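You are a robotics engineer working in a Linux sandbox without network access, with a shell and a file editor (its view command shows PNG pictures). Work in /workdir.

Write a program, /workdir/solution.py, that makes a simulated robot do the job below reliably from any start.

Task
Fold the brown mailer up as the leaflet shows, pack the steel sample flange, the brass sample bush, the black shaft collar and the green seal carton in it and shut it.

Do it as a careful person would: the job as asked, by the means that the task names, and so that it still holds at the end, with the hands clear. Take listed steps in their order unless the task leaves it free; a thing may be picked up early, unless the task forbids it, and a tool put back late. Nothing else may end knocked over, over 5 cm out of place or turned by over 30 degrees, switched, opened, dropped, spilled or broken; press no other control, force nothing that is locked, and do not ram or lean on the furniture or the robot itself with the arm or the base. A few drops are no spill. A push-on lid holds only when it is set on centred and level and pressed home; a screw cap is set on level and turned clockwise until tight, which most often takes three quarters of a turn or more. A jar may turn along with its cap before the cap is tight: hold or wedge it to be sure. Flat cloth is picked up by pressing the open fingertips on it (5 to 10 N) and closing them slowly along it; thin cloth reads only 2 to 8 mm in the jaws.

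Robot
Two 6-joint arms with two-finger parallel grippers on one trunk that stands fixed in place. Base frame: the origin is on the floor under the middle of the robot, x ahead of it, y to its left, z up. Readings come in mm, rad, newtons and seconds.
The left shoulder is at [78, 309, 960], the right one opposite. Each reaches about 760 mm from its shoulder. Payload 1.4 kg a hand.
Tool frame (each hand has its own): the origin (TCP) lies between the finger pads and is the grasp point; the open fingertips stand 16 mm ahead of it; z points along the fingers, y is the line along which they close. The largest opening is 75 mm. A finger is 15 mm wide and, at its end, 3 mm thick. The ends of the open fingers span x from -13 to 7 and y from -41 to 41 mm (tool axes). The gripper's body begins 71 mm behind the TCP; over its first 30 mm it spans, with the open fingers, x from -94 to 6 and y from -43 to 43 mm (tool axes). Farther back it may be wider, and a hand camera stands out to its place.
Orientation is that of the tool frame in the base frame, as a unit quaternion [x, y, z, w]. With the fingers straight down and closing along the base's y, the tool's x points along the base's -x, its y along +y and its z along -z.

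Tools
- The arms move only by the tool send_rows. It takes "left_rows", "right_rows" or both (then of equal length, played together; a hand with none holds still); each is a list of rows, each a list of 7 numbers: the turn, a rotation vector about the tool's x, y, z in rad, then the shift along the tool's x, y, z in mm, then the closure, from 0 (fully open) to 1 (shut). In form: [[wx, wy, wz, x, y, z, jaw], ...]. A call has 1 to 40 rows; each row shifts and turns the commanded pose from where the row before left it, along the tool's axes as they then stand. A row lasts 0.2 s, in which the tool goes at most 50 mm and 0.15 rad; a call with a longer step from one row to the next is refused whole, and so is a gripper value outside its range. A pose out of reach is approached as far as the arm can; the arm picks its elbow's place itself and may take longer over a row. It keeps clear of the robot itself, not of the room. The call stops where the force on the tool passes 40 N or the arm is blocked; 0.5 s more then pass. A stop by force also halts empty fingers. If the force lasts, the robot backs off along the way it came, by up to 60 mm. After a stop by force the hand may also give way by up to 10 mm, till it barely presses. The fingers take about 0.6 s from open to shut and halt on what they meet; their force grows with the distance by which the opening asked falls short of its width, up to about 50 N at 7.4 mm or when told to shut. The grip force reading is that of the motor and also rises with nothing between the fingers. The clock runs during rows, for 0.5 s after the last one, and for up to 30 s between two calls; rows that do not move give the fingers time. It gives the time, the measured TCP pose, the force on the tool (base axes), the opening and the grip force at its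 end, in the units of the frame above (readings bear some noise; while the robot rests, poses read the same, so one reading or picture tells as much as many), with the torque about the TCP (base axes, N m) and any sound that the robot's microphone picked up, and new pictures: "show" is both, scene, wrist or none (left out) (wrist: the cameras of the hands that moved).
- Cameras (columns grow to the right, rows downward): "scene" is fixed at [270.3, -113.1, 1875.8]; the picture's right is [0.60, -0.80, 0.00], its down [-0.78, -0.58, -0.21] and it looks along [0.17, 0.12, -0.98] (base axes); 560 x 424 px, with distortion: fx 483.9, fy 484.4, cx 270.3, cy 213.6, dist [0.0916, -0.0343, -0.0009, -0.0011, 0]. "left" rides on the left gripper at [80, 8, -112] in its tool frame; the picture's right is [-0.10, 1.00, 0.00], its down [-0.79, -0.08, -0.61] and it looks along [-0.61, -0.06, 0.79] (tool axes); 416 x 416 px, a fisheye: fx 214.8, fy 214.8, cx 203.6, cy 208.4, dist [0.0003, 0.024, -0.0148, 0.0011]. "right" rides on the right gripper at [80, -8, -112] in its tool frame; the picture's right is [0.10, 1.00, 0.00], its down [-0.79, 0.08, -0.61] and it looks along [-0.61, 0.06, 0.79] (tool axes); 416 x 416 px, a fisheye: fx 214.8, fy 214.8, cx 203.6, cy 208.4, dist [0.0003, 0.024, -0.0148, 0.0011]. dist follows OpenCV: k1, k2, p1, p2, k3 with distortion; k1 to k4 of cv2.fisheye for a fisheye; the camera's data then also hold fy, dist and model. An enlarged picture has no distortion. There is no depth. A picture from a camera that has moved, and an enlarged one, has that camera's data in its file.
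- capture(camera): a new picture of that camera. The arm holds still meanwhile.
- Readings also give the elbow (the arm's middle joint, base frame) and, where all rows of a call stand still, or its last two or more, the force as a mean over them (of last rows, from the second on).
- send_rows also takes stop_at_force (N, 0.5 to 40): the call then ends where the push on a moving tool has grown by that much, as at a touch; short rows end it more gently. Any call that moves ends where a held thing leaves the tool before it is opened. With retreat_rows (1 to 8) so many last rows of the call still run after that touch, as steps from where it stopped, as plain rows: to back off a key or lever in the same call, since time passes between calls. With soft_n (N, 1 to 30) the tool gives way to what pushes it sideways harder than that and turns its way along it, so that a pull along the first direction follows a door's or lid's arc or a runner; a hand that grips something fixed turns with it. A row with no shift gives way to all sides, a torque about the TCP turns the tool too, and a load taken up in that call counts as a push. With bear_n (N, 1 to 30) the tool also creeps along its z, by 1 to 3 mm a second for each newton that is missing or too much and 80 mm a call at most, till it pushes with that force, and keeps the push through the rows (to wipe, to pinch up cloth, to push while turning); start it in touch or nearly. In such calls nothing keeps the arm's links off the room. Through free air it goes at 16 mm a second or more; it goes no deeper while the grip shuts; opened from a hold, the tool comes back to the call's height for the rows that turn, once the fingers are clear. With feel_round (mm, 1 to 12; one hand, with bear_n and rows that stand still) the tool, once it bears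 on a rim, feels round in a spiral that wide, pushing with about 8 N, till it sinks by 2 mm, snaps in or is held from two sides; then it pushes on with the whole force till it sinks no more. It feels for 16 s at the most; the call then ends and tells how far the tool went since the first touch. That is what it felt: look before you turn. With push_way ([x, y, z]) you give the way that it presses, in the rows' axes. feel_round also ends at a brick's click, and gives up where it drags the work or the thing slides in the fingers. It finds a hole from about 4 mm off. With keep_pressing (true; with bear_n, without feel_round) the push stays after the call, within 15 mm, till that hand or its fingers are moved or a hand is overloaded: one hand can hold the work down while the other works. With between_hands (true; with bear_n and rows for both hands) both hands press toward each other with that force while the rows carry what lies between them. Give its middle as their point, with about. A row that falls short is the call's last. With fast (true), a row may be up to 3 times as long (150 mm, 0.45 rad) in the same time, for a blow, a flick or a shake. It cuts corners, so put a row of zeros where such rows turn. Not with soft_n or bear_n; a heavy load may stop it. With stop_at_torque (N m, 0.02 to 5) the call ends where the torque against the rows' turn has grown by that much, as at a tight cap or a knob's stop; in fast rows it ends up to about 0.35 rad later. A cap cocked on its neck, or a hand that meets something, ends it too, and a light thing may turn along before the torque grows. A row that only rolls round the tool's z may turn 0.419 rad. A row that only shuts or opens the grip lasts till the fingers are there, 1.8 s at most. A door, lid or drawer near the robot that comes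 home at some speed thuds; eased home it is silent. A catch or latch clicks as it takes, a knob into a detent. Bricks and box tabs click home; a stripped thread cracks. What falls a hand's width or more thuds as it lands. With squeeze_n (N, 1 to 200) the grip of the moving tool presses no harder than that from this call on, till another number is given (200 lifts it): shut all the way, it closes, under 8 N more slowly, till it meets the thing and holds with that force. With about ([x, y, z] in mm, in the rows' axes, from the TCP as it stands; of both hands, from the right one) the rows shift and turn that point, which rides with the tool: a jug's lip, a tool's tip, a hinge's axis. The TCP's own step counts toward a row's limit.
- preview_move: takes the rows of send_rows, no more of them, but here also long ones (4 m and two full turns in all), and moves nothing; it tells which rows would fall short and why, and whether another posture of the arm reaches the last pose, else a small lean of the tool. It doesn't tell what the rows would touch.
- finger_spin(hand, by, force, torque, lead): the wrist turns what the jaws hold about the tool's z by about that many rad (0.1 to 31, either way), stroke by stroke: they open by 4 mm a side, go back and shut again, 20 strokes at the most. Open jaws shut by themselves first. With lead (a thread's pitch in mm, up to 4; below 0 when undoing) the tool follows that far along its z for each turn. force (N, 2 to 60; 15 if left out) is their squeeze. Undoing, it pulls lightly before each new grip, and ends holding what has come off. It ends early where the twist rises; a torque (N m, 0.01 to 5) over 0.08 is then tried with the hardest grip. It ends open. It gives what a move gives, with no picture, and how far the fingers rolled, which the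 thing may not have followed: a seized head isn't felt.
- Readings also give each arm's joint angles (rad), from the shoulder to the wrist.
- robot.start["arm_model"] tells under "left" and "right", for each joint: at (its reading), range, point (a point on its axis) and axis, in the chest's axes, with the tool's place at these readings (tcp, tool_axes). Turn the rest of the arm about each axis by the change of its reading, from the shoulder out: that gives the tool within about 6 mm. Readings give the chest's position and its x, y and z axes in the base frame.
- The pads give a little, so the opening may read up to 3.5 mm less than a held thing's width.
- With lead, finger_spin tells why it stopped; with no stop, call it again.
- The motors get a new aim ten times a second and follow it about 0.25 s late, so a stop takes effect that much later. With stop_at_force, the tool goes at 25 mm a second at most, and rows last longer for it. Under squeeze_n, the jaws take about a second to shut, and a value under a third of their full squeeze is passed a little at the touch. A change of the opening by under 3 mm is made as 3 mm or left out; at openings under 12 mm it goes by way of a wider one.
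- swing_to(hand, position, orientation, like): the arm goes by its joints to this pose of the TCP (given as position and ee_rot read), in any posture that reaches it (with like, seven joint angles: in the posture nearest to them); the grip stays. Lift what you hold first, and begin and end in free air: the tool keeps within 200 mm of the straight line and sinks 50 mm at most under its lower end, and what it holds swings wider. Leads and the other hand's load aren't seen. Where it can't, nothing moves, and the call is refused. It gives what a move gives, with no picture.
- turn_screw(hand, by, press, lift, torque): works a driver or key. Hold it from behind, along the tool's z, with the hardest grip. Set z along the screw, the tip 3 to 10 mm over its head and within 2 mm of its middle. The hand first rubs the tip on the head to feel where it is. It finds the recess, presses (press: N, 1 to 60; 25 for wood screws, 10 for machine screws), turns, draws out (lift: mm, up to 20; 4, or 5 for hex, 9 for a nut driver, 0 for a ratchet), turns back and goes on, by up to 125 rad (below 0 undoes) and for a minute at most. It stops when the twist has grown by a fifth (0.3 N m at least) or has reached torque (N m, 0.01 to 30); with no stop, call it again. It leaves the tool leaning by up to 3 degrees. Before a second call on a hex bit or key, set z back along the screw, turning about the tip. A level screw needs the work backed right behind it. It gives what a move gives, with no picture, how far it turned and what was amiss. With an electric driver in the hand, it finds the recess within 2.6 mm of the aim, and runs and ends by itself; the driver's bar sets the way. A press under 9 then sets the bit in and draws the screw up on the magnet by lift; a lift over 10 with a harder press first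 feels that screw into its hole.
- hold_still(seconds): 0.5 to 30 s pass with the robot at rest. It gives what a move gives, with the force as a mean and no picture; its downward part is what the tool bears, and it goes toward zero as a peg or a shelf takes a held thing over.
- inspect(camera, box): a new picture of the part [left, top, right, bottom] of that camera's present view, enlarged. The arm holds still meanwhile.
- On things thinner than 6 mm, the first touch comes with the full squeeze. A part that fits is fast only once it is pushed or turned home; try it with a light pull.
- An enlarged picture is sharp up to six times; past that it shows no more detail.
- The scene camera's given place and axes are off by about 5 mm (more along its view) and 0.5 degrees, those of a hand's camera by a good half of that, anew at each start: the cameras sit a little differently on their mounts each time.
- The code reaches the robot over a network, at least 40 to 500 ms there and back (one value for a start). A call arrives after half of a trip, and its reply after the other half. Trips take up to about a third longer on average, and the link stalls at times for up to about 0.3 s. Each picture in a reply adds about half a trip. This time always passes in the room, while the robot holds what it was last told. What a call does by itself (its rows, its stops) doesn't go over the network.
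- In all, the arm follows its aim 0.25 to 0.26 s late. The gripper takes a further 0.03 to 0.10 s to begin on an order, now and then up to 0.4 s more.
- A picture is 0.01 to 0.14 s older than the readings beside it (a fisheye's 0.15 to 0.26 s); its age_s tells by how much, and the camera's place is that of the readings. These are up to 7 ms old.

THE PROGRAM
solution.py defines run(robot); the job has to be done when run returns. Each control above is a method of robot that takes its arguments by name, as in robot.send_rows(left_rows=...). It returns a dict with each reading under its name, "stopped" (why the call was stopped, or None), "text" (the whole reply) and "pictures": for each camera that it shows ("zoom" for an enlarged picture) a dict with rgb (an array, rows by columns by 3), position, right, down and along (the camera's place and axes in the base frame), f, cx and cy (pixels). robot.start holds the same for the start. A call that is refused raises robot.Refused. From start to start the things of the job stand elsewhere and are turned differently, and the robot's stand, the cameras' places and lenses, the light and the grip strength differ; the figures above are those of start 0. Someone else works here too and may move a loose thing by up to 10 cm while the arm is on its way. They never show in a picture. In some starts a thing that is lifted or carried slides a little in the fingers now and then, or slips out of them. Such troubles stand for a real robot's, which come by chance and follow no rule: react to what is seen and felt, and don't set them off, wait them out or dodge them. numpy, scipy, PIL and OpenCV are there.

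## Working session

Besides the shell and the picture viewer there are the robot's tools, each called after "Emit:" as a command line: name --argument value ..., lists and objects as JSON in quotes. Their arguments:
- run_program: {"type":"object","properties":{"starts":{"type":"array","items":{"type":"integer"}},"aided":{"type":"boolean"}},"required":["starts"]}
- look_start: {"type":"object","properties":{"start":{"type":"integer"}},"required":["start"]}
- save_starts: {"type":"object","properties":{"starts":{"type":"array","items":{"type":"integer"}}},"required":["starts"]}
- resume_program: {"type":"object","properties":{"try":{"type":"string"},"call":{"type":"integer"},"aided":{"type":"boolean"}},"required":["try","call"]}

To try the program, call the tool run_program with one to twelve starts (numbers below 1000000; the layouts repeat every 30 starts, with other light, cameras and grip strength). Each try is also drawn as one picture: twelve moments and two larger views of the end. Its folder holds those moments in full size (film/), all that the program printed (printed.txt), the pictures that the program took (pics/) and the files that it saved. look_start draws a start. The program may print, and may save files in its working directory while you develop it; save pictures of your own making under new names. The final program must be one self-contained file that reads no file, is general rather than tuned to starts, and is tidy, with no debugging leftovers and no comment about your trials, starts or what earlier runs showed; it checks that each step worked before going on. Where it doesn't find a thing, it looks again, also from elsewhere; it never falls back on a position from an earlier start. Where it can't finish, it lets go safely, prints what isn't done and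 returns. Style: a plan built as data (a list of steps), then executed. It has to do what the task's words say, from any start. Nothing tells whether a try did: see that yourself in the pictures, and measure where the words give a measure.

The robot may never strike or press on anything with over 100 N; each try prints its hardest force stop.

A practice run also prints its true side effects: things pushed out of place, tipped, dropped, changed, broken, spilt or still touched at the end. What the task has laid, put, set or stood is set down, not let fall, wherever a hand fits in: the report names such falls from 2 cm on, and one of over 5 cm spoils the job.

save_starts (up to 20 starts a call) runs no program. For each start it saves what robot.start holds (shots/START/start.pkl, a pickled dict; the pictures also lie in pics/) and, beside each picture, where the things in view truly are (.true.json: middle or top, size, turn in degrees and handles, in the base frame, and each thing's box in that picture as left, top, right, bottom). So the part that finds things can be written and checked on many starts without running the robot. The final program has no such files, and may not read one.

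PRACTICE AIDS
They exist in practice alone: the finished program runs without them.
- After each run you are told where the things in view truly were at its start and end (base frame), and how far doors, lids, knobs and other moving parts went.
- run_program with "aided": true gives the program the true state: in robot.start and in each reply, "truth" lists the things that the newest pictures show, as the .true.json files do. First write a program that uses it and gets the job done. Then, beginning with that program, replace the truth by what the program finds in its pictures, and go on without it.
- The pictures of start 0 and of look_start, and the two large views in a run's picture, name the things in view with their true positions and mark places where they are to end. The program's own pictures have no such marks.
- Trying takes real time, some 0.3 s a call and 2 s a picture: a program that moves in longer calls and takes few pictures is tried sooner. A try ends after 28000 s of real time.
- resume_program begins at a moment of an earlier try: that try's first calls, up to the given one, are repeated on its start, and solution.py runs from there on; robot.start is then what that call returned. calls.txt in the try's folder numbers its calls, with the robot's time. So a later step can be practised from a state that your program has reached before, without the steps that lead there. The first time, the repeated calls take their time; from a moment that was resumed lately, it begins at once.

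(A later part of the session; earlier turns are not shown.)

Emit:
run_program --starts '[0,5,11,18,24,27]' --aided true

```text
start 0: the program ran to its end; ended at 958 s after 560 calls; force stops 0; side effects: none; picture: runs/059_start0/film.png
truly, at the start (base frame, mm): brown mailer middle [533.0, -89.0, 721.0], turned 50.0 degrees; steel sample flange middle [601.0, 240.0, 729.0], turned -136.0 degrees; brown mailer inside top [529.0, -87.0, 723.0], turned 50.0 degrees; brass sample bush middle [542.0, 153.0, 730.0], turned -73.0 degrees; black shaft collar middle [563.0, -438.0, 729.0], turned 21.0 degrees; green seal carton middle [560.0, -297.0, 729.0], turned -30.0 degrees; brown mailer left inner wall middle [412.0, -231.0, 721.0], turned to -0.0 degrees (shut 90.0, open 0.0); brown mailer left wall top middle [432.0, -207.0, 721.0], turned to -0.0 degrees (shut 90.0, open 0.0)
truly, at the end (base frame, mm): brown mailer left wall top middle [398.0, 87.0, 780.0], turned to 83.7 degrees (shut 90.0, open 0.0); brown mailer right wall top middle [404.0, -93.0, 780.0], turned to 81.6 degrees (shut 90.0, open 0.0); brown mailer left lid wing middle [400.0, 78.0, 756.0], turned to 92.2 degrees (shut 90.0, open 0.0); brown mailer right lid wing middle [405.0, -84.0, 756.0], turned to 92.3 degrees (shut 90.0, open 0.0); brown mailer left inner wall middle [399.0, 83.0, 752.0], turned to 95.5 degrees (shut 90.0, open 0.0); brown mailer left outer wall middle [398.0, 91.0, 751.0], turned to 89.5 degrees (shut 90.0, open 0.0); brown mailer right inner wall middle [404.0, -89.0, 752.0], turned to 97.6 degrees (shut 90.0, open 0.0); brown mailer right outer wall middle [404.0, -96.0, 751.0], turned to 89.6 degrees (shut 90.0, open 0.0); brown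 mailer lid middle [402.0, -3.0, 777.0], turned to 91.4 degrees (shut 90.0, open 0.0); brown mailer front wall middle [349.0, -5.0, 750.0], turned to 89.1 degrees (shut 90.0, open 0.0); brown mailer tuck flap middle [352.0, -4.0, 749.0], turned to 88.2 degrees (shut 90.0, open 0.0); brown mailer back wall middle [452.0, -1.0, 751.0], turned to 91.3 degrees (shut 90.0, open 0.0)
truly, parts that move: brown mailer left inner wall turns from 90 (shut) to 0 (open) degrees: -0 at the start, -0 to 108.9 on the way, 95.5 at the end; brown mailer left wall top turns from 90 (shut) to 0 (open) degrees: -0 at the start, -0 to 98.1 on the way, 83.7 at the end; brown mailer left front ear turns from 90 (shut) to 0 (open) degrees: -0 at the start, -9.8 to 161.5 on the way, 89.5 at the end; brown mailer left outer wall turns from 90 (shut) to 0 (open) degrees: -0 at the start, -1.3 to 90.5 on the way, 89.5 at the end; brown mailer left back ear turns from 90 (shut) to 0 (open) degrees: 0 at the start, -15.8 to 158.8 on the way, 89.5 at the end; brown mailer right lid wing turns from 90 (shut) to 0 (open) degrees: 0 at the start, -3.6 to 171 on the way, 92.3 at the end; brown mailer front wall turns from 90 (shut) to 0 (open) degrees: 0 at the start, 0 to 141.1 on the way, 89.1 at the end; brown mailer tuck flap turns from 90 (shut) to 0 (open) degrees: -0 at the start, -0.8 to 107.2 on the way, 88.2 at the end
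Could not clear the left of the table: a move was stopped: stopped in row 6 (left hand): the held thing left the tool; the commanded pose is now the measured one.
The mailer is folded, packed and shut.

start 5: the program ran to its end; ended at 992 s after 550 calls; force stops 0; side effects: none; picture: runs/059_start5/film.png
truly, at the start (base frame, mm): brown mailer middle [381.0, 29.0, 721.0], turned -103.0 degrees; steel sample flange middle [369.0, 367.0, 729.0], turned -158.0 degrees; brown mailer inside top [385.0, 28.0, 723.0], turned -103.0 degrees; brass sample bush middle [642.0, 194.0, 730.0], turned 106.0 degrees; black shaft collar middle [421.0, -310.0, 729.0], turned -79.0 degrees; green seal carton middle [534.0, -273.0, 729.0], turned -59.0 degrees; brown mailer right wall top middle [345.0, -122.0, 721.0], turned to -0.0 degrees (shut 90.0, open 0.0); brown mailer right inner wall middle [338.0, -153.0, 721.0], turned to -0.0 degrees (shut 90.0, open 0.0); brown mailer right outer wall middle [353.0, -91.0, 721.0], turned to -0.0 degrees (shut 90.0, open 0.0); brown mailer right front ear middle [278.0, -63.0, 721.0], turned to -0.0 degrees (shut 90.0, open 0.0); brown mailer right back ear middle [432.0, -99.0, 721.0], turned to 0.0 degrees (shut 90.0, open 0.0); brown mailer front wall middle [302.0, 47.0, 721.0], turned to 0.0 degrees (shut 90.0, open 0.0); brown mailer back wall middle [459.0, 10.0, 721.0], turned to -0.0 degrees (shut 90.0, open 0.0); brown mailer right lid wing middle [513.0, -108.0, 721.0], turned to 0.0 degrees (shut 90.0, open 0.0); brown mailer lid middle [536.0, -8.0, 721.0], turned to -0.0 degrees (shut 90.0, open 0.0); brown mailer left front ear middle [329.0, 156.0, 721.0], turned to -0.0 degrees (shut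 90.0, open 0.0)
truly, at the end (base frame, mm): brown mailer right wall top middle [402.0, -100.0, 780.0], turned to 80.2 degrees (shut 90.0, open 0.0); brown mailer left wall top middle [410.0, 80.0, 780.0], turned to 82.7 degrees (shut 90.0, open 0.0); brown mailer right lid wing middle [404.0, -91.0, 756.0], turned to 93.7 degrees (shut 90.0, open 0.0); brown mailer right inner wall middle [403.0, -96.0, 752.0], turned to 99.0 degrees (shut 90.0, open 0.0); brown mailer right outer wall middle [402.0, -103.0, 751.0], turned to 89.6 degrees (shut 90.0, open 0.0); brown mailer left lid wing middle [411.0, 71.0, 756.0], turned to 92.8 degrees (shut 90.0, open 0.0); brown mailer left inner wall middle [410.0, 76.0, 752.0], turned to 96.5 degrees (shut 90.0, open 0.0); brown mailer left outer wall middle [410.0, 83.0, 751.0], turned to 89.6 degrees (shut 90.0, open 0.0); brown mailer lid middle [407.0, -10.0, 777.0], turned to 91.4 degrees (shut 90.0, open 0.0); brown mailer front wall middle [354.0, -8.0, 750.0], turned to 89.2 degrees (shut 90.0, open 0.0); brown mailer back wall middle [457.0, -12.0, 751.0], turned to 91.2 degrees (shut 90.0, open 0.0)
truly, parts that move: brown mailer right wall top turns from 90 (shut) to 0 (open) degrees: -0 at the start, -0 to 97.3 on the way, 80.2 at the end; brown mailer right inner wall turns from 90 (shut) to 0 (open) degrees: -0 at the start, -0 to 109.4 on the way, 99 at the end; brown mailer right outer wall turns from 90 (shut) to 0 (open) degrees: -0 at the start, -0 to 90.5 on the way, 89.6 at the end; brown mailer right front ear turns from 90 (shut) to 0 (open) degrees: -0 at the start, -13 to 161.3 on the way, 89.5 at the end; brown mailer right back ear turns from 90 (shut) to 0 (open) degrees: 0 at the start,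 -11.5 to 159.5 on the way, 89.4 at the end; brown mailer front wall turns from 90 (shut) to 0 (open) degrees: 0 at the start, 0 to 142.6 on the way, 89.2 at the end; brown mailer back wall turns from 90 (shut) to 0 (open) degrees: -0 at the start, -0 to 141.7 on the way, 91.2 at the end; brown mailer right lid wing turns from 90 (shut) to 0 (open) degrees: 0 at the start, -3.1 to 172 on the way, 93.7 at the end
The mailer is folded, packed and shut.

start 11: the program ran to its end; ended at 275 s after 154 calls; force stops 0; side effects: sample box is still touched; picture: runs/059_start11/film.png
truly, at the start (base frame, mm): brown mailer middle [470.0, -146.0, 721.0], turned -53.0 degrees; steel sample flange middle [533.0, 315.0, 729.0], turned 157.0 degrees; brown mailer inside top [474.0, -144.0, 723.0], turned -53.0 degrees; brass sample bush middle [483.0, 210.0, 730.0], turned 140.0 degrees; black shaft collar middle [455.0, -424.0, 729.0], turned 147.0 degrees; green seal carton middle [669.0, -376.0, 729.0], turned -179.0 degrees; brown mailer front wall middle [406.0, -194.0, 721.0], turned to 0.0 degrees (shut 90.0, open 0.0); brown mailer right front ear middle [474.0, -283.0, 721.0], turned to -0.0 degrees (shut 90.0, open 0.0); brown mailer left front ear middle [340.0, -103.0, 721.0], turned to -0.0 degrees (shut 90.0, open 0.0); brown mailer left inner wall middle [359.0, 4.0, 721.0], turned to -0.0 degrees (shut 90.0, open 0.0); brown mailer left wall top middle [378.0, -22.0, 721.0], turned to -0.0 degrees (shut 90.0, open 0.0); brown mailer right outer wall middle [544.0, -244.0, 721.0], turned to -0.0 degrees (shut 90.0, open 0.0); brown mailer left outer wall middle [397.0, -48.0, 721.0], turned to -0.0 degrees (shut 90.0, open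 0.0); brown mailer right wall top middle [563.0, -270.0, 721.0], turned to -0.0 degrees (shut 90.0, open 0.0); brown mailer right inner wall middle [582.0, -295.0, 721.0], turned to -0.0 degrees (shut 90.0, open 0.0); brown mailer back wall middle [535.0, -98.0, 721.0], turned to -0.0 degrees (shut 90.0, open 0.0)
truly, at the end (base frame, mm): brown mailer middle [407.0, -72.0, 721.0], turned 5.0 degrees; steel sample flange middle [411.0, 457.0, 729.0], turned 146.0 degrees; brown mailer inside top [406.0, -68.0, 723.0], turned 5.0 degrees; brass sample bush middle [493.0, 456.0, 730.0], turned 131.0 degrees; black shaft collar middle [455.0, -424.0, 729.0], turned 147.0 degrees; green seal carton middle [577.0, -461.0, 729.0], turned -130.0 degrees; brown mailer back wall middle [399.0, 8.0, 723.0], turned to 3.9 degrees (shut 90.0, open 0.0); brown mailer front wall middle [414.0, -145.0, 741.0], turned to 41.9 degrees (shut 90.0, open 0.0); brown mailer right back ear middle [511.0, 17.0, 724.0], turned to 0.6 degrees (shut 90.0, open 0.0); brown mailer right front ear middle [525.0, -133.0, 740.0], turned to 0.3 degrees (shut 90.0, open 0.0); brown mailer right outer wall middle [529.0, -61.0, 722.0], turned to 0.7 degrees (shut 90.0, open 0.0); brown mailer lid middle [392.0, 87.0, 729.0], turned to -0.0 degrees (shut 90.0, open 0.0); brown mailer left back ear middle [288.0, -4.0, 724.0], turned to 1.2 degrees (shut 90.0, open 0.0); brown mailer right lid wing middle [495.0, 96.0, 729.0], turned to 0.4 degrees (shut 90.0, open 0.0); brown mailer right wall top middle [561.0, -58.0, 722.0], turned to -0.0 degrees (shut 90.0, open 0.0); brown mailer left front ear middle [302.0, -154.0, 740.0], turned to 0.4 degrees (shut 90.0, open 0.0)
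truly, parts that move: brown mailer front wall turns from 90 (shut) to 0 (open) degrees: 0 at the start, 0 to 90.8 on the way, 41.9 at the end; brown mailer right front ear turns from 90 (shut) to 0 (open) degrees: -0 at the start, -0 to 0.3 on the way, 0.3 at the end; brown mailer left front ear turns from 90 (shut) to 0 (open) degrees: -0 at the start, -0 to 0.4 on the way, 0.4 at the end; brown mailer left inner wall turns from 90 (shut) to 0 (open) degrees: -0 at the start, -0 to -0 on the way, -0 at the end; brown mailer left wall top turns from 90 (shut) to 0 (open) degrees: -0 at the start, -0 to -0 on the way, -0 at the end; brown mailer right outer wall turns from 90 (shut) to 0 (open) degrees: -0 at the start, -0 to 1.3 on the way, 0.7 at the end; brown mailer left outer wall turns from 90 (shut) to 0 (open) degrees: -0 at the start, -0 to 1.2 on the way, 0.5 at the end; brown mailer right wall top turns from 90 (shut) to 0 (open) degrees: -0 at the start, -0 to -0 on the way, -0 at the end
Could not fold the front wall up: the card does not give way as it should.
Could not fold the front wall up: the card does not give way as it should.

start 18: the program ran to its end; ended at 1057 s after 621 calls; force stops 0; side effects: none; picture: runs/059_start18/film.png
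truly, at the start (base frame, mm): brown mailer middle [342.0, -94.0, 721.0], turned -82.0 degrees; steel sample flange middle [280.0, 221.0, 729.0], turned 166.0 degrees; brown mailer inside top [346.0, -93.0, 723.0], turned -82.0 degrees; brass sample bush middle [354.0, 233.0, 730.0], turned -38.0 degrees; black shaft collar middle [445.0, -372.0, 729.0], turned 124.0 degrees; green seal carton middle [354.0, -369.0, 729.0], turned 108.0 degrees; brown mailer left inner wall middle [315.0, 91.0, 721.0], turned to -0.0 degrees (shut 90.0, open 0.0); brown mailer left wall top middle [320.0, 60.0, 721.0], turned to -0.0 degrees (shut 90.0, open 0.0); brown mailer right outer wall middle [360.0, -215.0, 721.0], turned to -0.0 degrees (shut 90.0, open 0.0); brown mailer right wall top middle [365.0, -247.0, 721.0], turned to -0.0 degrees (shut 90.0, open 0.0); brown mailer right front ear middle [280.0, -216.0, 721.0], turned to -0.0 degrees (shut 90.0, open 0.0); brown mailer left outer wall middle [324.0, 28.0, 721.0], turned to -0.0 degrees (shut 90.0, open 0.0); brown mailer right inner wall middle [369.0, -278.0, 721.0], turned to -0.0 degrees (shut 90.0, open 0.0); brown mailer left back ear middle [404.0, 29.0, 721.0], turned to 0.0 degrees (shut 90.0, open 0.0); brown mailer left front ear middle [248.0, 6.0, 721.0], turned to -0.0 degrees (shut 90.0, open 0.0); brown mailer right back ear middle [437.0, -193.0, 721.0], turned to 0.0 degrees (shut 90.0, open 0.0)
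truly, at the end (base frame, mm): brown mailer middle [413.0, 21.0, 721.0], turned -75.0 degrees; green seal carton middle [404.0, 1.0, 741.0], turned 102.0 degrees; brown mailer left lid wing middle [390.0, 99.0, 793.0], turned to 92.1 degrees (shut 90.0, open 0.0); brown mailer right lid wing middle [430.0, -59.0, 793.0], turned to 92.4 degrees (shut 90.0, open 0.0); brown mailer left wall top middle [390.0, 108.0, 780.0], turned to 81.2 degrees (shut 90.0, open 0.0); brown mailer tuck flap middle [359.0, 7.0, 836.0], turned to 42.5 degrees (shut 90.0, open 0.0); brown mailer right wall top middle [435.0, -67.0, 781.0], turned to 72.2 degrees (shut 90.0, open 0.0); brown mailer lid middle [422.0, 23.0, 809.0], turned to 52.0 degrees (shut 90.0, open 0.0); brown mailer left outer wall middle [389.0, 111.0, 751.0], turned to 89.6 degrees (shut 90.0, open 0.0); brown mailer right outer wall middle [436.0, -70.0, 751.0], turned to 89.8 degrees (shut 90.0, open 0.0); brown mailer front wall middle [363.0, 8.0, 750.0], turned to 90.1 degrees (shut 90.0, open 0.0); brown mailer back wall middle [462.0, 33.0, 751.0], turned to 91.3 degrees (shut 90.0, open 0.0); leaflet middle [763.0, 55.0, 853.0], turned -97.0 degrees
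truly, parts that move: brown mailer left inner wall turns from 90 (shut) to 0 (open) degrees: -0 at the start, -0 to 111.8 on the way, 98 at the end; brown mailer left wall top turns from 90 (shut) to 0 (open) degrees: -0 at the start, -0.1 to 97.7 on the way, 81.2 at the end; brown mailer right outer wall turns from 90 (shut) to 0 (open) degrees: -0 at the start, -0 to 90.6 on the way, 89.8 at the end; brown mailer right wall top turns from 90 (shut) to 0 (open) degrees: -0 at the start, -0 to 80 on the way, 72.2 at the end; brown mailer right front ear turns from 90 (shut) to 0 (open) degrees: -0 at the start, -11.9 to 162.4 on the way, 89.5 at the end; brown mailer left outer wall turns from 90 (shut) to 0 (open) degrees: -0 at the start, -0 to 90.6 on the way, 89.6 at the end; brown mailer right inner wall turns from 90 (shut) to 0 (open) degrees: -0 at the start, -0 to 111 on the way, 106.8 at the end; brown mailer left back ear turns from 90 (shut) to 0 (open) degrees: 0 at the start, -13.4 to 163.3 on the way, 89.5 at the end
Could not clear the left of the table: a move was stopped: stopped in row 3 (left hand): the held thing left the tool; the commanded pose is now the measured one.
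Could not roll and lock the right side: the tab has not clicked.
Could not pack the black shaft collar: a move was stopped: stopped in row 3 (right hand): the held thing left the tool; the commanded pose is now the measured one.
Could not pack the black shaft collar: a move was stopped: stopped in row 7 (right hand): the held thing left the tool; the commanded pose is now the measured one.
Could not shut the lid: the lid panel stands at 52 degrees only.

start 24: the program ran to its end; ended at 306 s after 166 calls; force stops 0; side effects: sample box is still touched; picture: runs/059_start24/film.png
truly, at the start (base frame, mm): brown mailer middle [473.0, -49.0, 721.0], turned -91.0 degrees; steel sample flange middle [593.0, 198.0, 729.0], turned -28.0 degrees; brown mailer inside top [477.0, -49.0, 723.0], turned -91.0 degrees; brass sample bush middle [677.0, 139.0, 730.0], turned -61.0 degrees; black shaft collar middle [437.0, -379.0, 729.0], turned -39.0 degrees; green seal carton middle [636.0, -343.0, 729.0], turned -45.0 degrees; brown mailer right front ear middle [392.0, -161.0, 721.0], turned to -0.0 degrees (shut 90.0, open 0.0); brown mailer right wall top middle [470.0, -204.0, 721.0], turned to -0.0 degrees (shut 90.0, open 0.0); brown mailer right inner wall middle [470.0, -236.0, 721.0], turned to -0.0 degrees (shut 90.0, open 0.0); brown mailer right outer wall middle [471.0, -172.0, 721.0], turned to -0.0 degrees (shut 90.0, open 0.0); brown mailer front wall middle [392.0, -48.0, 721.0], turned to 0.0 degrees (shut 90.0, open 0.0); brown mailer right back ear middle [550.0, -163.0, 721.0], turned to 0.0 degrees (shut 90.0, open 0.0); brown mailer back wall middle [553.0, -50.0, 721.0], turned to -0.0 degrees (shut 90.0, open 0.0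); brown mailer left front ear middle [395.0, 64.0, 721.0], turned to -0.0 degrees (shut 90.0, open 0.0); brown mailer right lid wing middle [631.0, -155.0, 721.0], turned to 0.0 degrees (shut 90.0, open 0.0); brown mailer left outer wall middle [474.0, 73.0, 721.0], turned to -0.0 degrees (shut 90.0, open 0.0)
truly, at the end (base frame, mm): brown mailer middle [433.0, -48.0, 721.0], turned -3.0 degrees; steel sample flange middle [420.0, 455.0, 729.0], turned -53.0 degrees; brown mailer inside top [434.0, -44.0, 723.0], turned -3.0 degrees; brass sample bush middle [585.0, 453.0, 730.0], turned -70.0 degrees; black shaft collar middle [437.0, -379.0, 729.0], turned -39.0 degrees; green seal carton middle [581.0, -459.0, 729.0], turned -65.0 degrees; brown mailer back wall middle [437.0, 33.0, 722.0], turned to 0.1 degrees (shut 90.0, open 0.0); brown mailer front wall middle [430.0, -121.0, 741.0], turned to 42.5 degrees (shut 90.0, open 0.0); brown mailer right front ear middle [542.0, -125.0, 740.0], turned to 0.4 degrees (shut 90.0, open 0.0); brown mailer right back ear middle [549.0, 26.0, 722.0], turned to 0.5 degrees (shut 90.0, open 0.0); brown mailer right outer wall middle [556.0, -54.0, 722.0], turned to 0.0 degrees (shut 90.0, open 0.0); brown mailer lid middle [441.0, 111.0, 722.0], turned to -0.1 degrees (shut 90.0, open 0.0); brown mailer right wall top middle [588.0, -55.0, 722.0], turned to 0.1 degrees (shut 90.0, open 0.0); brown mailer left back ear middle [325.0, 36.0, 722.0], turned to 1.1 degrees (shut 90.0, open 0.0); brown mailer right lid wing middle [544.0, 107.0, 722.0], turned to 0.3 degrees (shut 90.0, open 0.0); brown mailer left front ear middle [318.0, -114.0, 740.0], turned to 0.1 degrees (shut 90.0, open 0.0)
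truly, parts that move: brown mailer right front ear turns from 90 (shut) to 0 (open) degrees: -0 at the start, -0 to 0.4 on the way, 0.4 at the end; brown mailer right wall top turns from 90 (shut) to 0 (open) degrees: -0 at the start, -0 to 0.1 on the way, 0.1 at the end; brown mailer right inner wall turns from 90 (shut) to 0 (open) degrees: -0 at the start, -0 to 0.1 on the way, 0 at the end; brown mailer right outer wall turns from 90 (shut) to 0 (open) degrees: -0 at the start, -0 to 0.1 on the way, 0 at the end; brown mailer front wall turns from 90 (shut) to 0 (open) degrees: 0 at the start, 0 to 86.8 on the way, 42.5 at the end; brown mailer right back ear turns from 90 (shut) to 0 (open) degrees: 0 at the start, 0 to 0.6 on the way, 0.5 at the end; brown mailer back wall turns from 90 (shut) to 0 (open) degrees: -0 at the start, -0.1 to 0.3 on the way, 0.1 at the end; brown mailer left front ear turns from 90 (shut) to 0 (open) degrees: -0 at the start, -0 to 0.1 on the way, 0.1 at the end
Could not fold the front wall up: the card does not give way as it should.
Could not fold the front wall up: the card does not give way as it should.

start 27: the program ran to its end; ended at 965 s after 567 calls; force stops 0; side effects: none; picture: runs/059_start27/film.png
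truly, at the start (base frame, mm): brown mailer middle [396.0, 22.0, 721.0], turned 65.0 degrees; steel sample flange middle [309.0, 255.0, 729.0], turned 63.0 degrees; brown mailer inside top [392.0, 24.0, 723.0], turned 65.0 degrees; brass sample bush middle [511.0, 339.0, 730.0], turned 103.0 degrees; black shaft collar middle [335.0, -333.0, 729.0], turned 163.0 degrees; green seal carton middle [541.0, -326.0, 729.0], turned -6.0 degrees; brown mailer back wall middle [323.0, 56.0, 721.0], turned to -0.0 degrees (shut 90.0, open 0.0); brown mailer right back ear middle [371.0, 157.0, 721.0], turned to 0.0 degrees (shut 90.0, open 0.0); brown mailer right lid wing middle [294.0, 183.0, 721.0], turned to 0.0 degrees (shut 90.0, open 0.0); brown mailer lid middle [251.0, 89.0, 721.0], turned to -0.0 degrees (shut 90.0, open 0.0); brown mailer left inner wall middle [317.0, -147.0, 721.0], turned to -0.0 degrees (shut 90.0, open 0.0); brown mailer left wall top middle [331.0, -118.0, 721.0], turned to -0.0 degrees (shut 90.0, open 0.0); brown mailer right outer wall middle [447.0, 133.0, 721.0], turned to -0.0 degrees (shut 90.0, open 0.0); brown mailer left outer wall middle [344.0, -89.0, 721.0], turned to -0.0 degrees (shut 90.0, open 0.0); brown mailer tuck flap middle [183.0, 121.0, 721.0], turned to -0.0 degrees (shut 90.0, open 0.0); brown mailer right wall top middle [461.0, 163.0, 721.0], turned to -0.0 degrees (shut 90.0, open 0.0)
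truly, at the end (base frame, mm): brown mailer right wall top middle [391.0, -71.0, 780.0], turned to 79.5 degrees (shut 90.0, open 0.0); brown mailer left wall top middle [400.0, 110.0, 780.0], turned to 82.5 degrees (shut 90.0, open 0.0); brown mailer right lid wing middle [392.0, -62.0, 756.0], turned to 92.6 degrees (shut 90.0, open 0.0); brown mailer left lid wing middle [400.0, 100.0, 756.0], turned to 94.2 degrees (shut 90.0, open 0.0); brown mailer right inner wall middle [391.0, -67.0, 753.0], turned to 99.7 degrees (shut 90.0, open 0.0); brown mailer right outer wall middle [390.0, -74.0, 751.0], turned to 89.6 degrees (shut 90.0, open 0.0); brown mailer left inner wall middle [400.0, 106.0, 752.0], turned to 96.7 degrees (shut 90.0, open 0.0); brown mailer left outer wall middle [400.0, 113.0, 751.0], turned to 89.6 degrees (shut 90.0, open 0.0); brown mailer lid middle [395.0, 19.0, 777.0], turned to 91.4 degrees (shut 90.0, open 0.0); brown mailer front wall middle [343.0, 22.0, 750.0], turned to 89.1 degrees (shut 90.0, open 0.0); brown mailer back wall middle [446.0, 17.0, 751.0], turned to 91.3 degrees (shut 90.0, open 0.0); leaflet middle [782.0, -131.0, 853.0], turned -89.0 degrees
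truly, parts that move: brown mailer back wall turns from 90 (shut) to 0 (open) degrees: -0 at the start, -0.1 to 143.4 on the way, 91.3 at the end; brown mailer right back ear turns from 90 (shut) to 0 (open) degrees: 0 at the start, -15.1 to 159.5 on the way, 89.5 at the end; brown mailer right lid wing turns from 90 (shut) to 0 (open) degrees: 0 at the start, -2.8 to 171.9 on the way, 92.6 at the end; brown mailer lid turns from 90 (shut) to 0 (open) degrees: -0 at the start, -16.1 to 91.4 on the way, 91.4 at the end; brown mailer left inner wall turns from 90 (shut) to 0 (open) degrees: -0 at the start, -0 to 109.1 on the way, 96.7 at the end; brown mailer left wall top turns from 90 (shut) to 0 (open) degrees: -0 at the start, -0 to 98.5 on the way, 82.5 at the end; brown mailer right outer wall turns from 90 (shut) to 0 (open) degrees: -0 at the start, -0 to 90.5 on the way, 89.6 at the end; brown mailer left outer wall turns from 90 (shut) to 0 (open) degrees: -0 at the start, -0 to 90.6 on the way, 89.6 at the end
Could not clear the left of the table: the steel sample flange is not in the fingers.
The mailer is folded, packed and shut.
```

View /workdir/runs/059_start0/film.png

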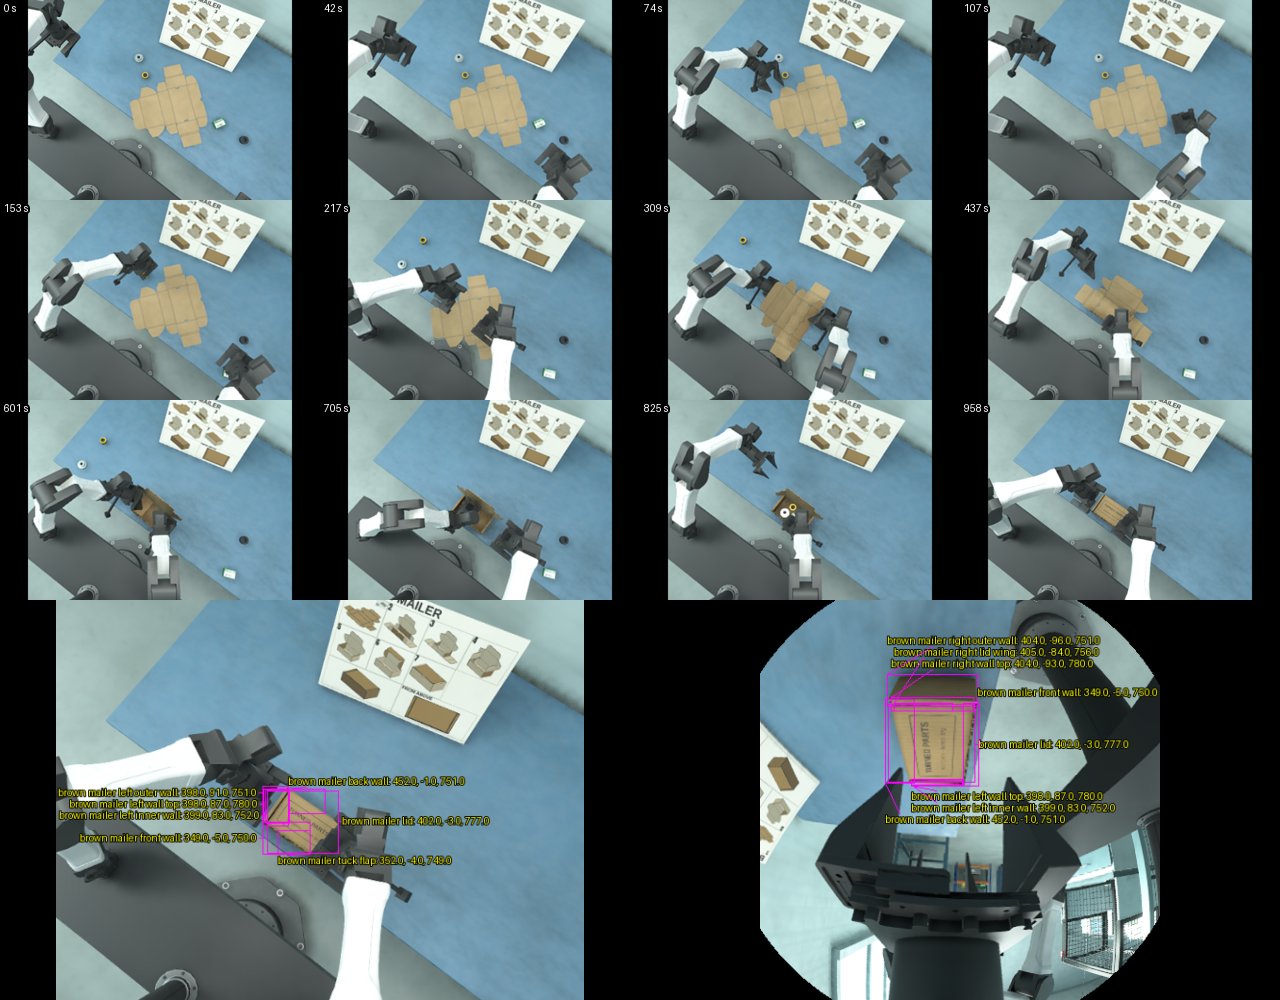

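```bash
cd /workdir; cp -r src bak/src_059; for s in 11 24; do echo "## $s"; sed -n '/ 6 fold the front/,$p' runs/059_start$s/log.txt | cut -c1-140; done
```

```text
## 11
== c114 t198 6 fold the front wall up
c115 L 26,32,84 e1,-0,1 F-1,0,0
c116 L 23,32,15 e-2,-0,1 F0,1,2
c117 L 19,34,-2 e-6,2,-5 F-2,-0,17
c118 R 26,-115,70 e1,1,0 F-1,0,1
c119 R 26,-116,16 e1,-0,2 F-0,0,0
c120 R 24,-117,-1 e-1,-1,-1 F-2,-1,4
c121 R 24,-104,-0 e0,3,1 F-1,-11,4 L 19,32,-1 e-6,-0,-4 F-1,6,18
c122 R 23,-24,45 e-1,51,-4 F-1,0,0 L 19,32,-1 e-6,-0,-4 F-1,5,18 fw=12
c123 R 24,-69,55 e0,0,-0 F2,2,0 L 19,34,-2 e-6,2,-5 F-1,2,17
c124 R 24,-116,70 e-1,-0,0 F2,1,0
c125 R 26,-117,15 e1,-1,1 F-1,-0,2
c126 R 24,-117,-1 e-1,-1,-1 F-3,-1,3
c127 R 25,-102,-0 e1,5,0 F-2,-11,3 L 20,32,-1 e-5,-0,-4 F-0,7,19
c128 R 25,-49,41 e1,25,-5 F-1,-6,3 L 19,32,-1 e-6,-0,-4 F2,5,18 fw=91
c129 R 28,-94,52 e2,-0,1 F3,2,0 L 19,34,-2 e-6,2,-5 F0,2,18 fw=44
c130 R 26,-117,70 e1,-1,-0 F2,1,0
c131 R 26,-117,13 e1,-1,-1 F-0,1,1
c132 R 25,-116,-1 e0,-0,-1 F1,0,6
c133 R 29,-57,5 e4,50,6 F-1,-3,1 L 19,31,-1 e-6,-1,-4 F1,5,18 fw=66
c134 R 29,-50,7 e0,-1,-2 F-3,-10,1 L 19,31,-1 e-6,-1,-4 F-1,8,19 fw=76
c135 R 42,-100,31 e13,-5,14 F2,1,-1 L 20,33,-2 e-5,1,-5 F1,3,19 fw=44
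c136 R 24,-139,66 e-1,11,6 F0,12,-6 op2 fw=14 bw=18 @396,-90,-3,19
c137 R 28,-137,26 e3,-9,14 F-0,-5,6 op2 fw=32 bw=3 @397,-88,-2,0
c138 R 39,-123,25 e14,-20,21 F1,-9,3 op2 @403,-79,1,0
c139 R 45,-107,47 e20,-27,13 F1,-11,0 op2 L 12,25,-2 e-13,-7,-5 F-1,3,19 fw=37 bw=6 @405,-73,4,6
TROUBLE Trouble('the card does not give way as it should')
== c139 t246 6 stand clear
c140 R 56,-117,56 e11,-11,10 F-1,1,-0 op24 fw=32 @407,-75,5,3
c141 R 45,-181,107 e9,-13,8 F1,-0,-2 op24
c142 L 15,14,10 e2,-9,12 F2,0,1 op22
c143 L 0,69,67 e-2,-0,0 F3,-2,-1 op22 @407,-72,5,4
c144 R 45,-182,138 e8,-14,8 F1,-0,-0 op24 L 1,69,131 e-1,-0,1 F-0,-1,-2 op22
c145 R -15,-84,193 e6,-17,13 F1,0,-0
   look c147 err 0,2,0.9 fw 39(32)
== c147 t258 6 fold the front wall up
c148 L 26,30,87 e1,-2,4 F-0,-0,0
c149 L 21,31,15 e-4,-1,1 F-1,1,1
c150 L 19,35,-2 e-6,3,-5 F1,1,18 @407,-72,5,0
c151 R 35,-159,65 e10,-9,5 F-2,1,1
c152 R 31,-133,18 e6,-5,6 F0,-0,2
c153 R 30,-110,9 e5,-7,5 F3,-2,-1
c154 R 27,-74,57 e2,6,24 F-2,0,0 L 18,33,-1 e-7,1,-4 F-1,2,18 fw=42
TROUBLE Trouble('the card does not give way as it should')
== c154 t275 enough
## 24
== c126 t230 6 fold the front wall up
c127 L 26,30,86 e1,-2,3 F-1,1,0
c128 L 24,31,16 e-1,-1,2 F-0,1,1
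c129 L 19,33,-3 e-6,1,-6 F-1,-0,18
c130 R 26,-116,70 e1,0,0 F-1,-1,0
c131 R 26,-117,15 e1,-1,1 F-0,-1,1
c132 R 24,-118,-2 e-1,-2,-2 F-2,1,5
c133 R 25,-104,-0 e1,5,1 F-2,-10,2 L 20,32,-2 e-5,-0,-5 F-1,5,19
c134 R 20,-22,40 e-5,53,-8 F-1,0,0 L 20,31,-2 e-5,-1,-5 F-1,6,19 fw=8
c135 R 20,-69,48 e-0,-2,-2 F1,1,-1 L 21,33,-2 e-4,1,-5 F-0,3,18
c136 R 26,-117,69 e1,-1,-1 F4,2,-0
c137 R 25,-117,15 e0,-1,1 F0,0,0
c138 R 23,-118,-2 e-2,-2,-2 F-1,-0,7
c139 R 23,-102,-0 e0,6,1 F-3,-13,3 L 20,31,-2 e-5,-1,-5 F1,6,19
c140 R 23,-51,40 e0,23,-6 F-1,-5,3 L 21,32,-2 e-4,-0,-5 F0,4,17 fw=87
c141 R 24,-97,51 e1,-1,1 F3,1,-0 L 20,33,-2 e-5,1,-5 F1,1,17 fw=42
c142 R 24,-117,70 e-1,-1,-0 F3,1,-1
c143 R 26,-116,16 e1,-0,2 F1,1,1
c144 R 25,-117,-1 e0,-1,-1 F1,-0,4
c145 R 26,-57,3 e1,50,4 F-3,-5,1 L 21,31,-2 e-4,-1,-5 F0,5,18 fw=63
c146 R 27,-49,5 e0,2,-3 F-2,-10,0 L 21,31,-2 e-4,-1,-5 F-1,5,18 fw=76
c147 R 40,-99,30 e14,-5,15 F2,0,-1 L 20,33,-2 e-5,1,-5 F0,3,18 fw=42
c148 R 41,-158,81 e16,-8,21 F-0,0,1
c149 R 35,-133,21 e10,-5,9 F-2,0,2
c150 R 33,-107,11 e8,-4,7 F0,-0,-2
c151 R 33,-71,63 e8,9,29 F2,0,-2 L 20,32,-2 e-5,-0,-5 F-2,3,18
TROUBLE Trouble('the card does not give way as it should')
== c151 t276 6 stand clear
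c152 R 41,-78,74 e8,-7,11 F-0,1,-1 op22
c153 R 32,-142,124 e7,-10,8 F-1,1,-1 op22
c154 L 22,20,11 e2,-11,12 F1,1,4 op22 @434,-49,-3,0
c155 L 9,73,70 e-1,-4,3 F3,-1,-1 op22
c156 R 32,-142,137 e7,-10,7 F0,0,-1 op22 L 10,74,133 e-0,-3,3 F0,-0,-1 op22
c157 R -26,-77,196 e10,-11,16 F1,0,-0
   look c159 err 2,0,0.2 fw 42(42)
== c159 t288 6 fold the front wall up
c160 L 27,29,87 e2,-3,4 F-1,1,0
c161 L 24,30,16 e-1,-2,2 F1,1,0
c162 L 21,31,-3 e-4,-1,-6 F-2,1,17
c163 R 25,-154,63 e-0,-4,3 F-2,-1,1
c164 R 32,-132,18 e7,-4,6 F1,-0,1
c165 R 30,-106,9 e5,-3,5 F2,0,-1
c166 R 30,-72,57 e5,8,23 F1,-1,-1 L 23,30,-2 e-2,-2,-5 F-0,2,17
TROUBLE Trouble('the card does not give way as it should')
== c166 t306 enough
```

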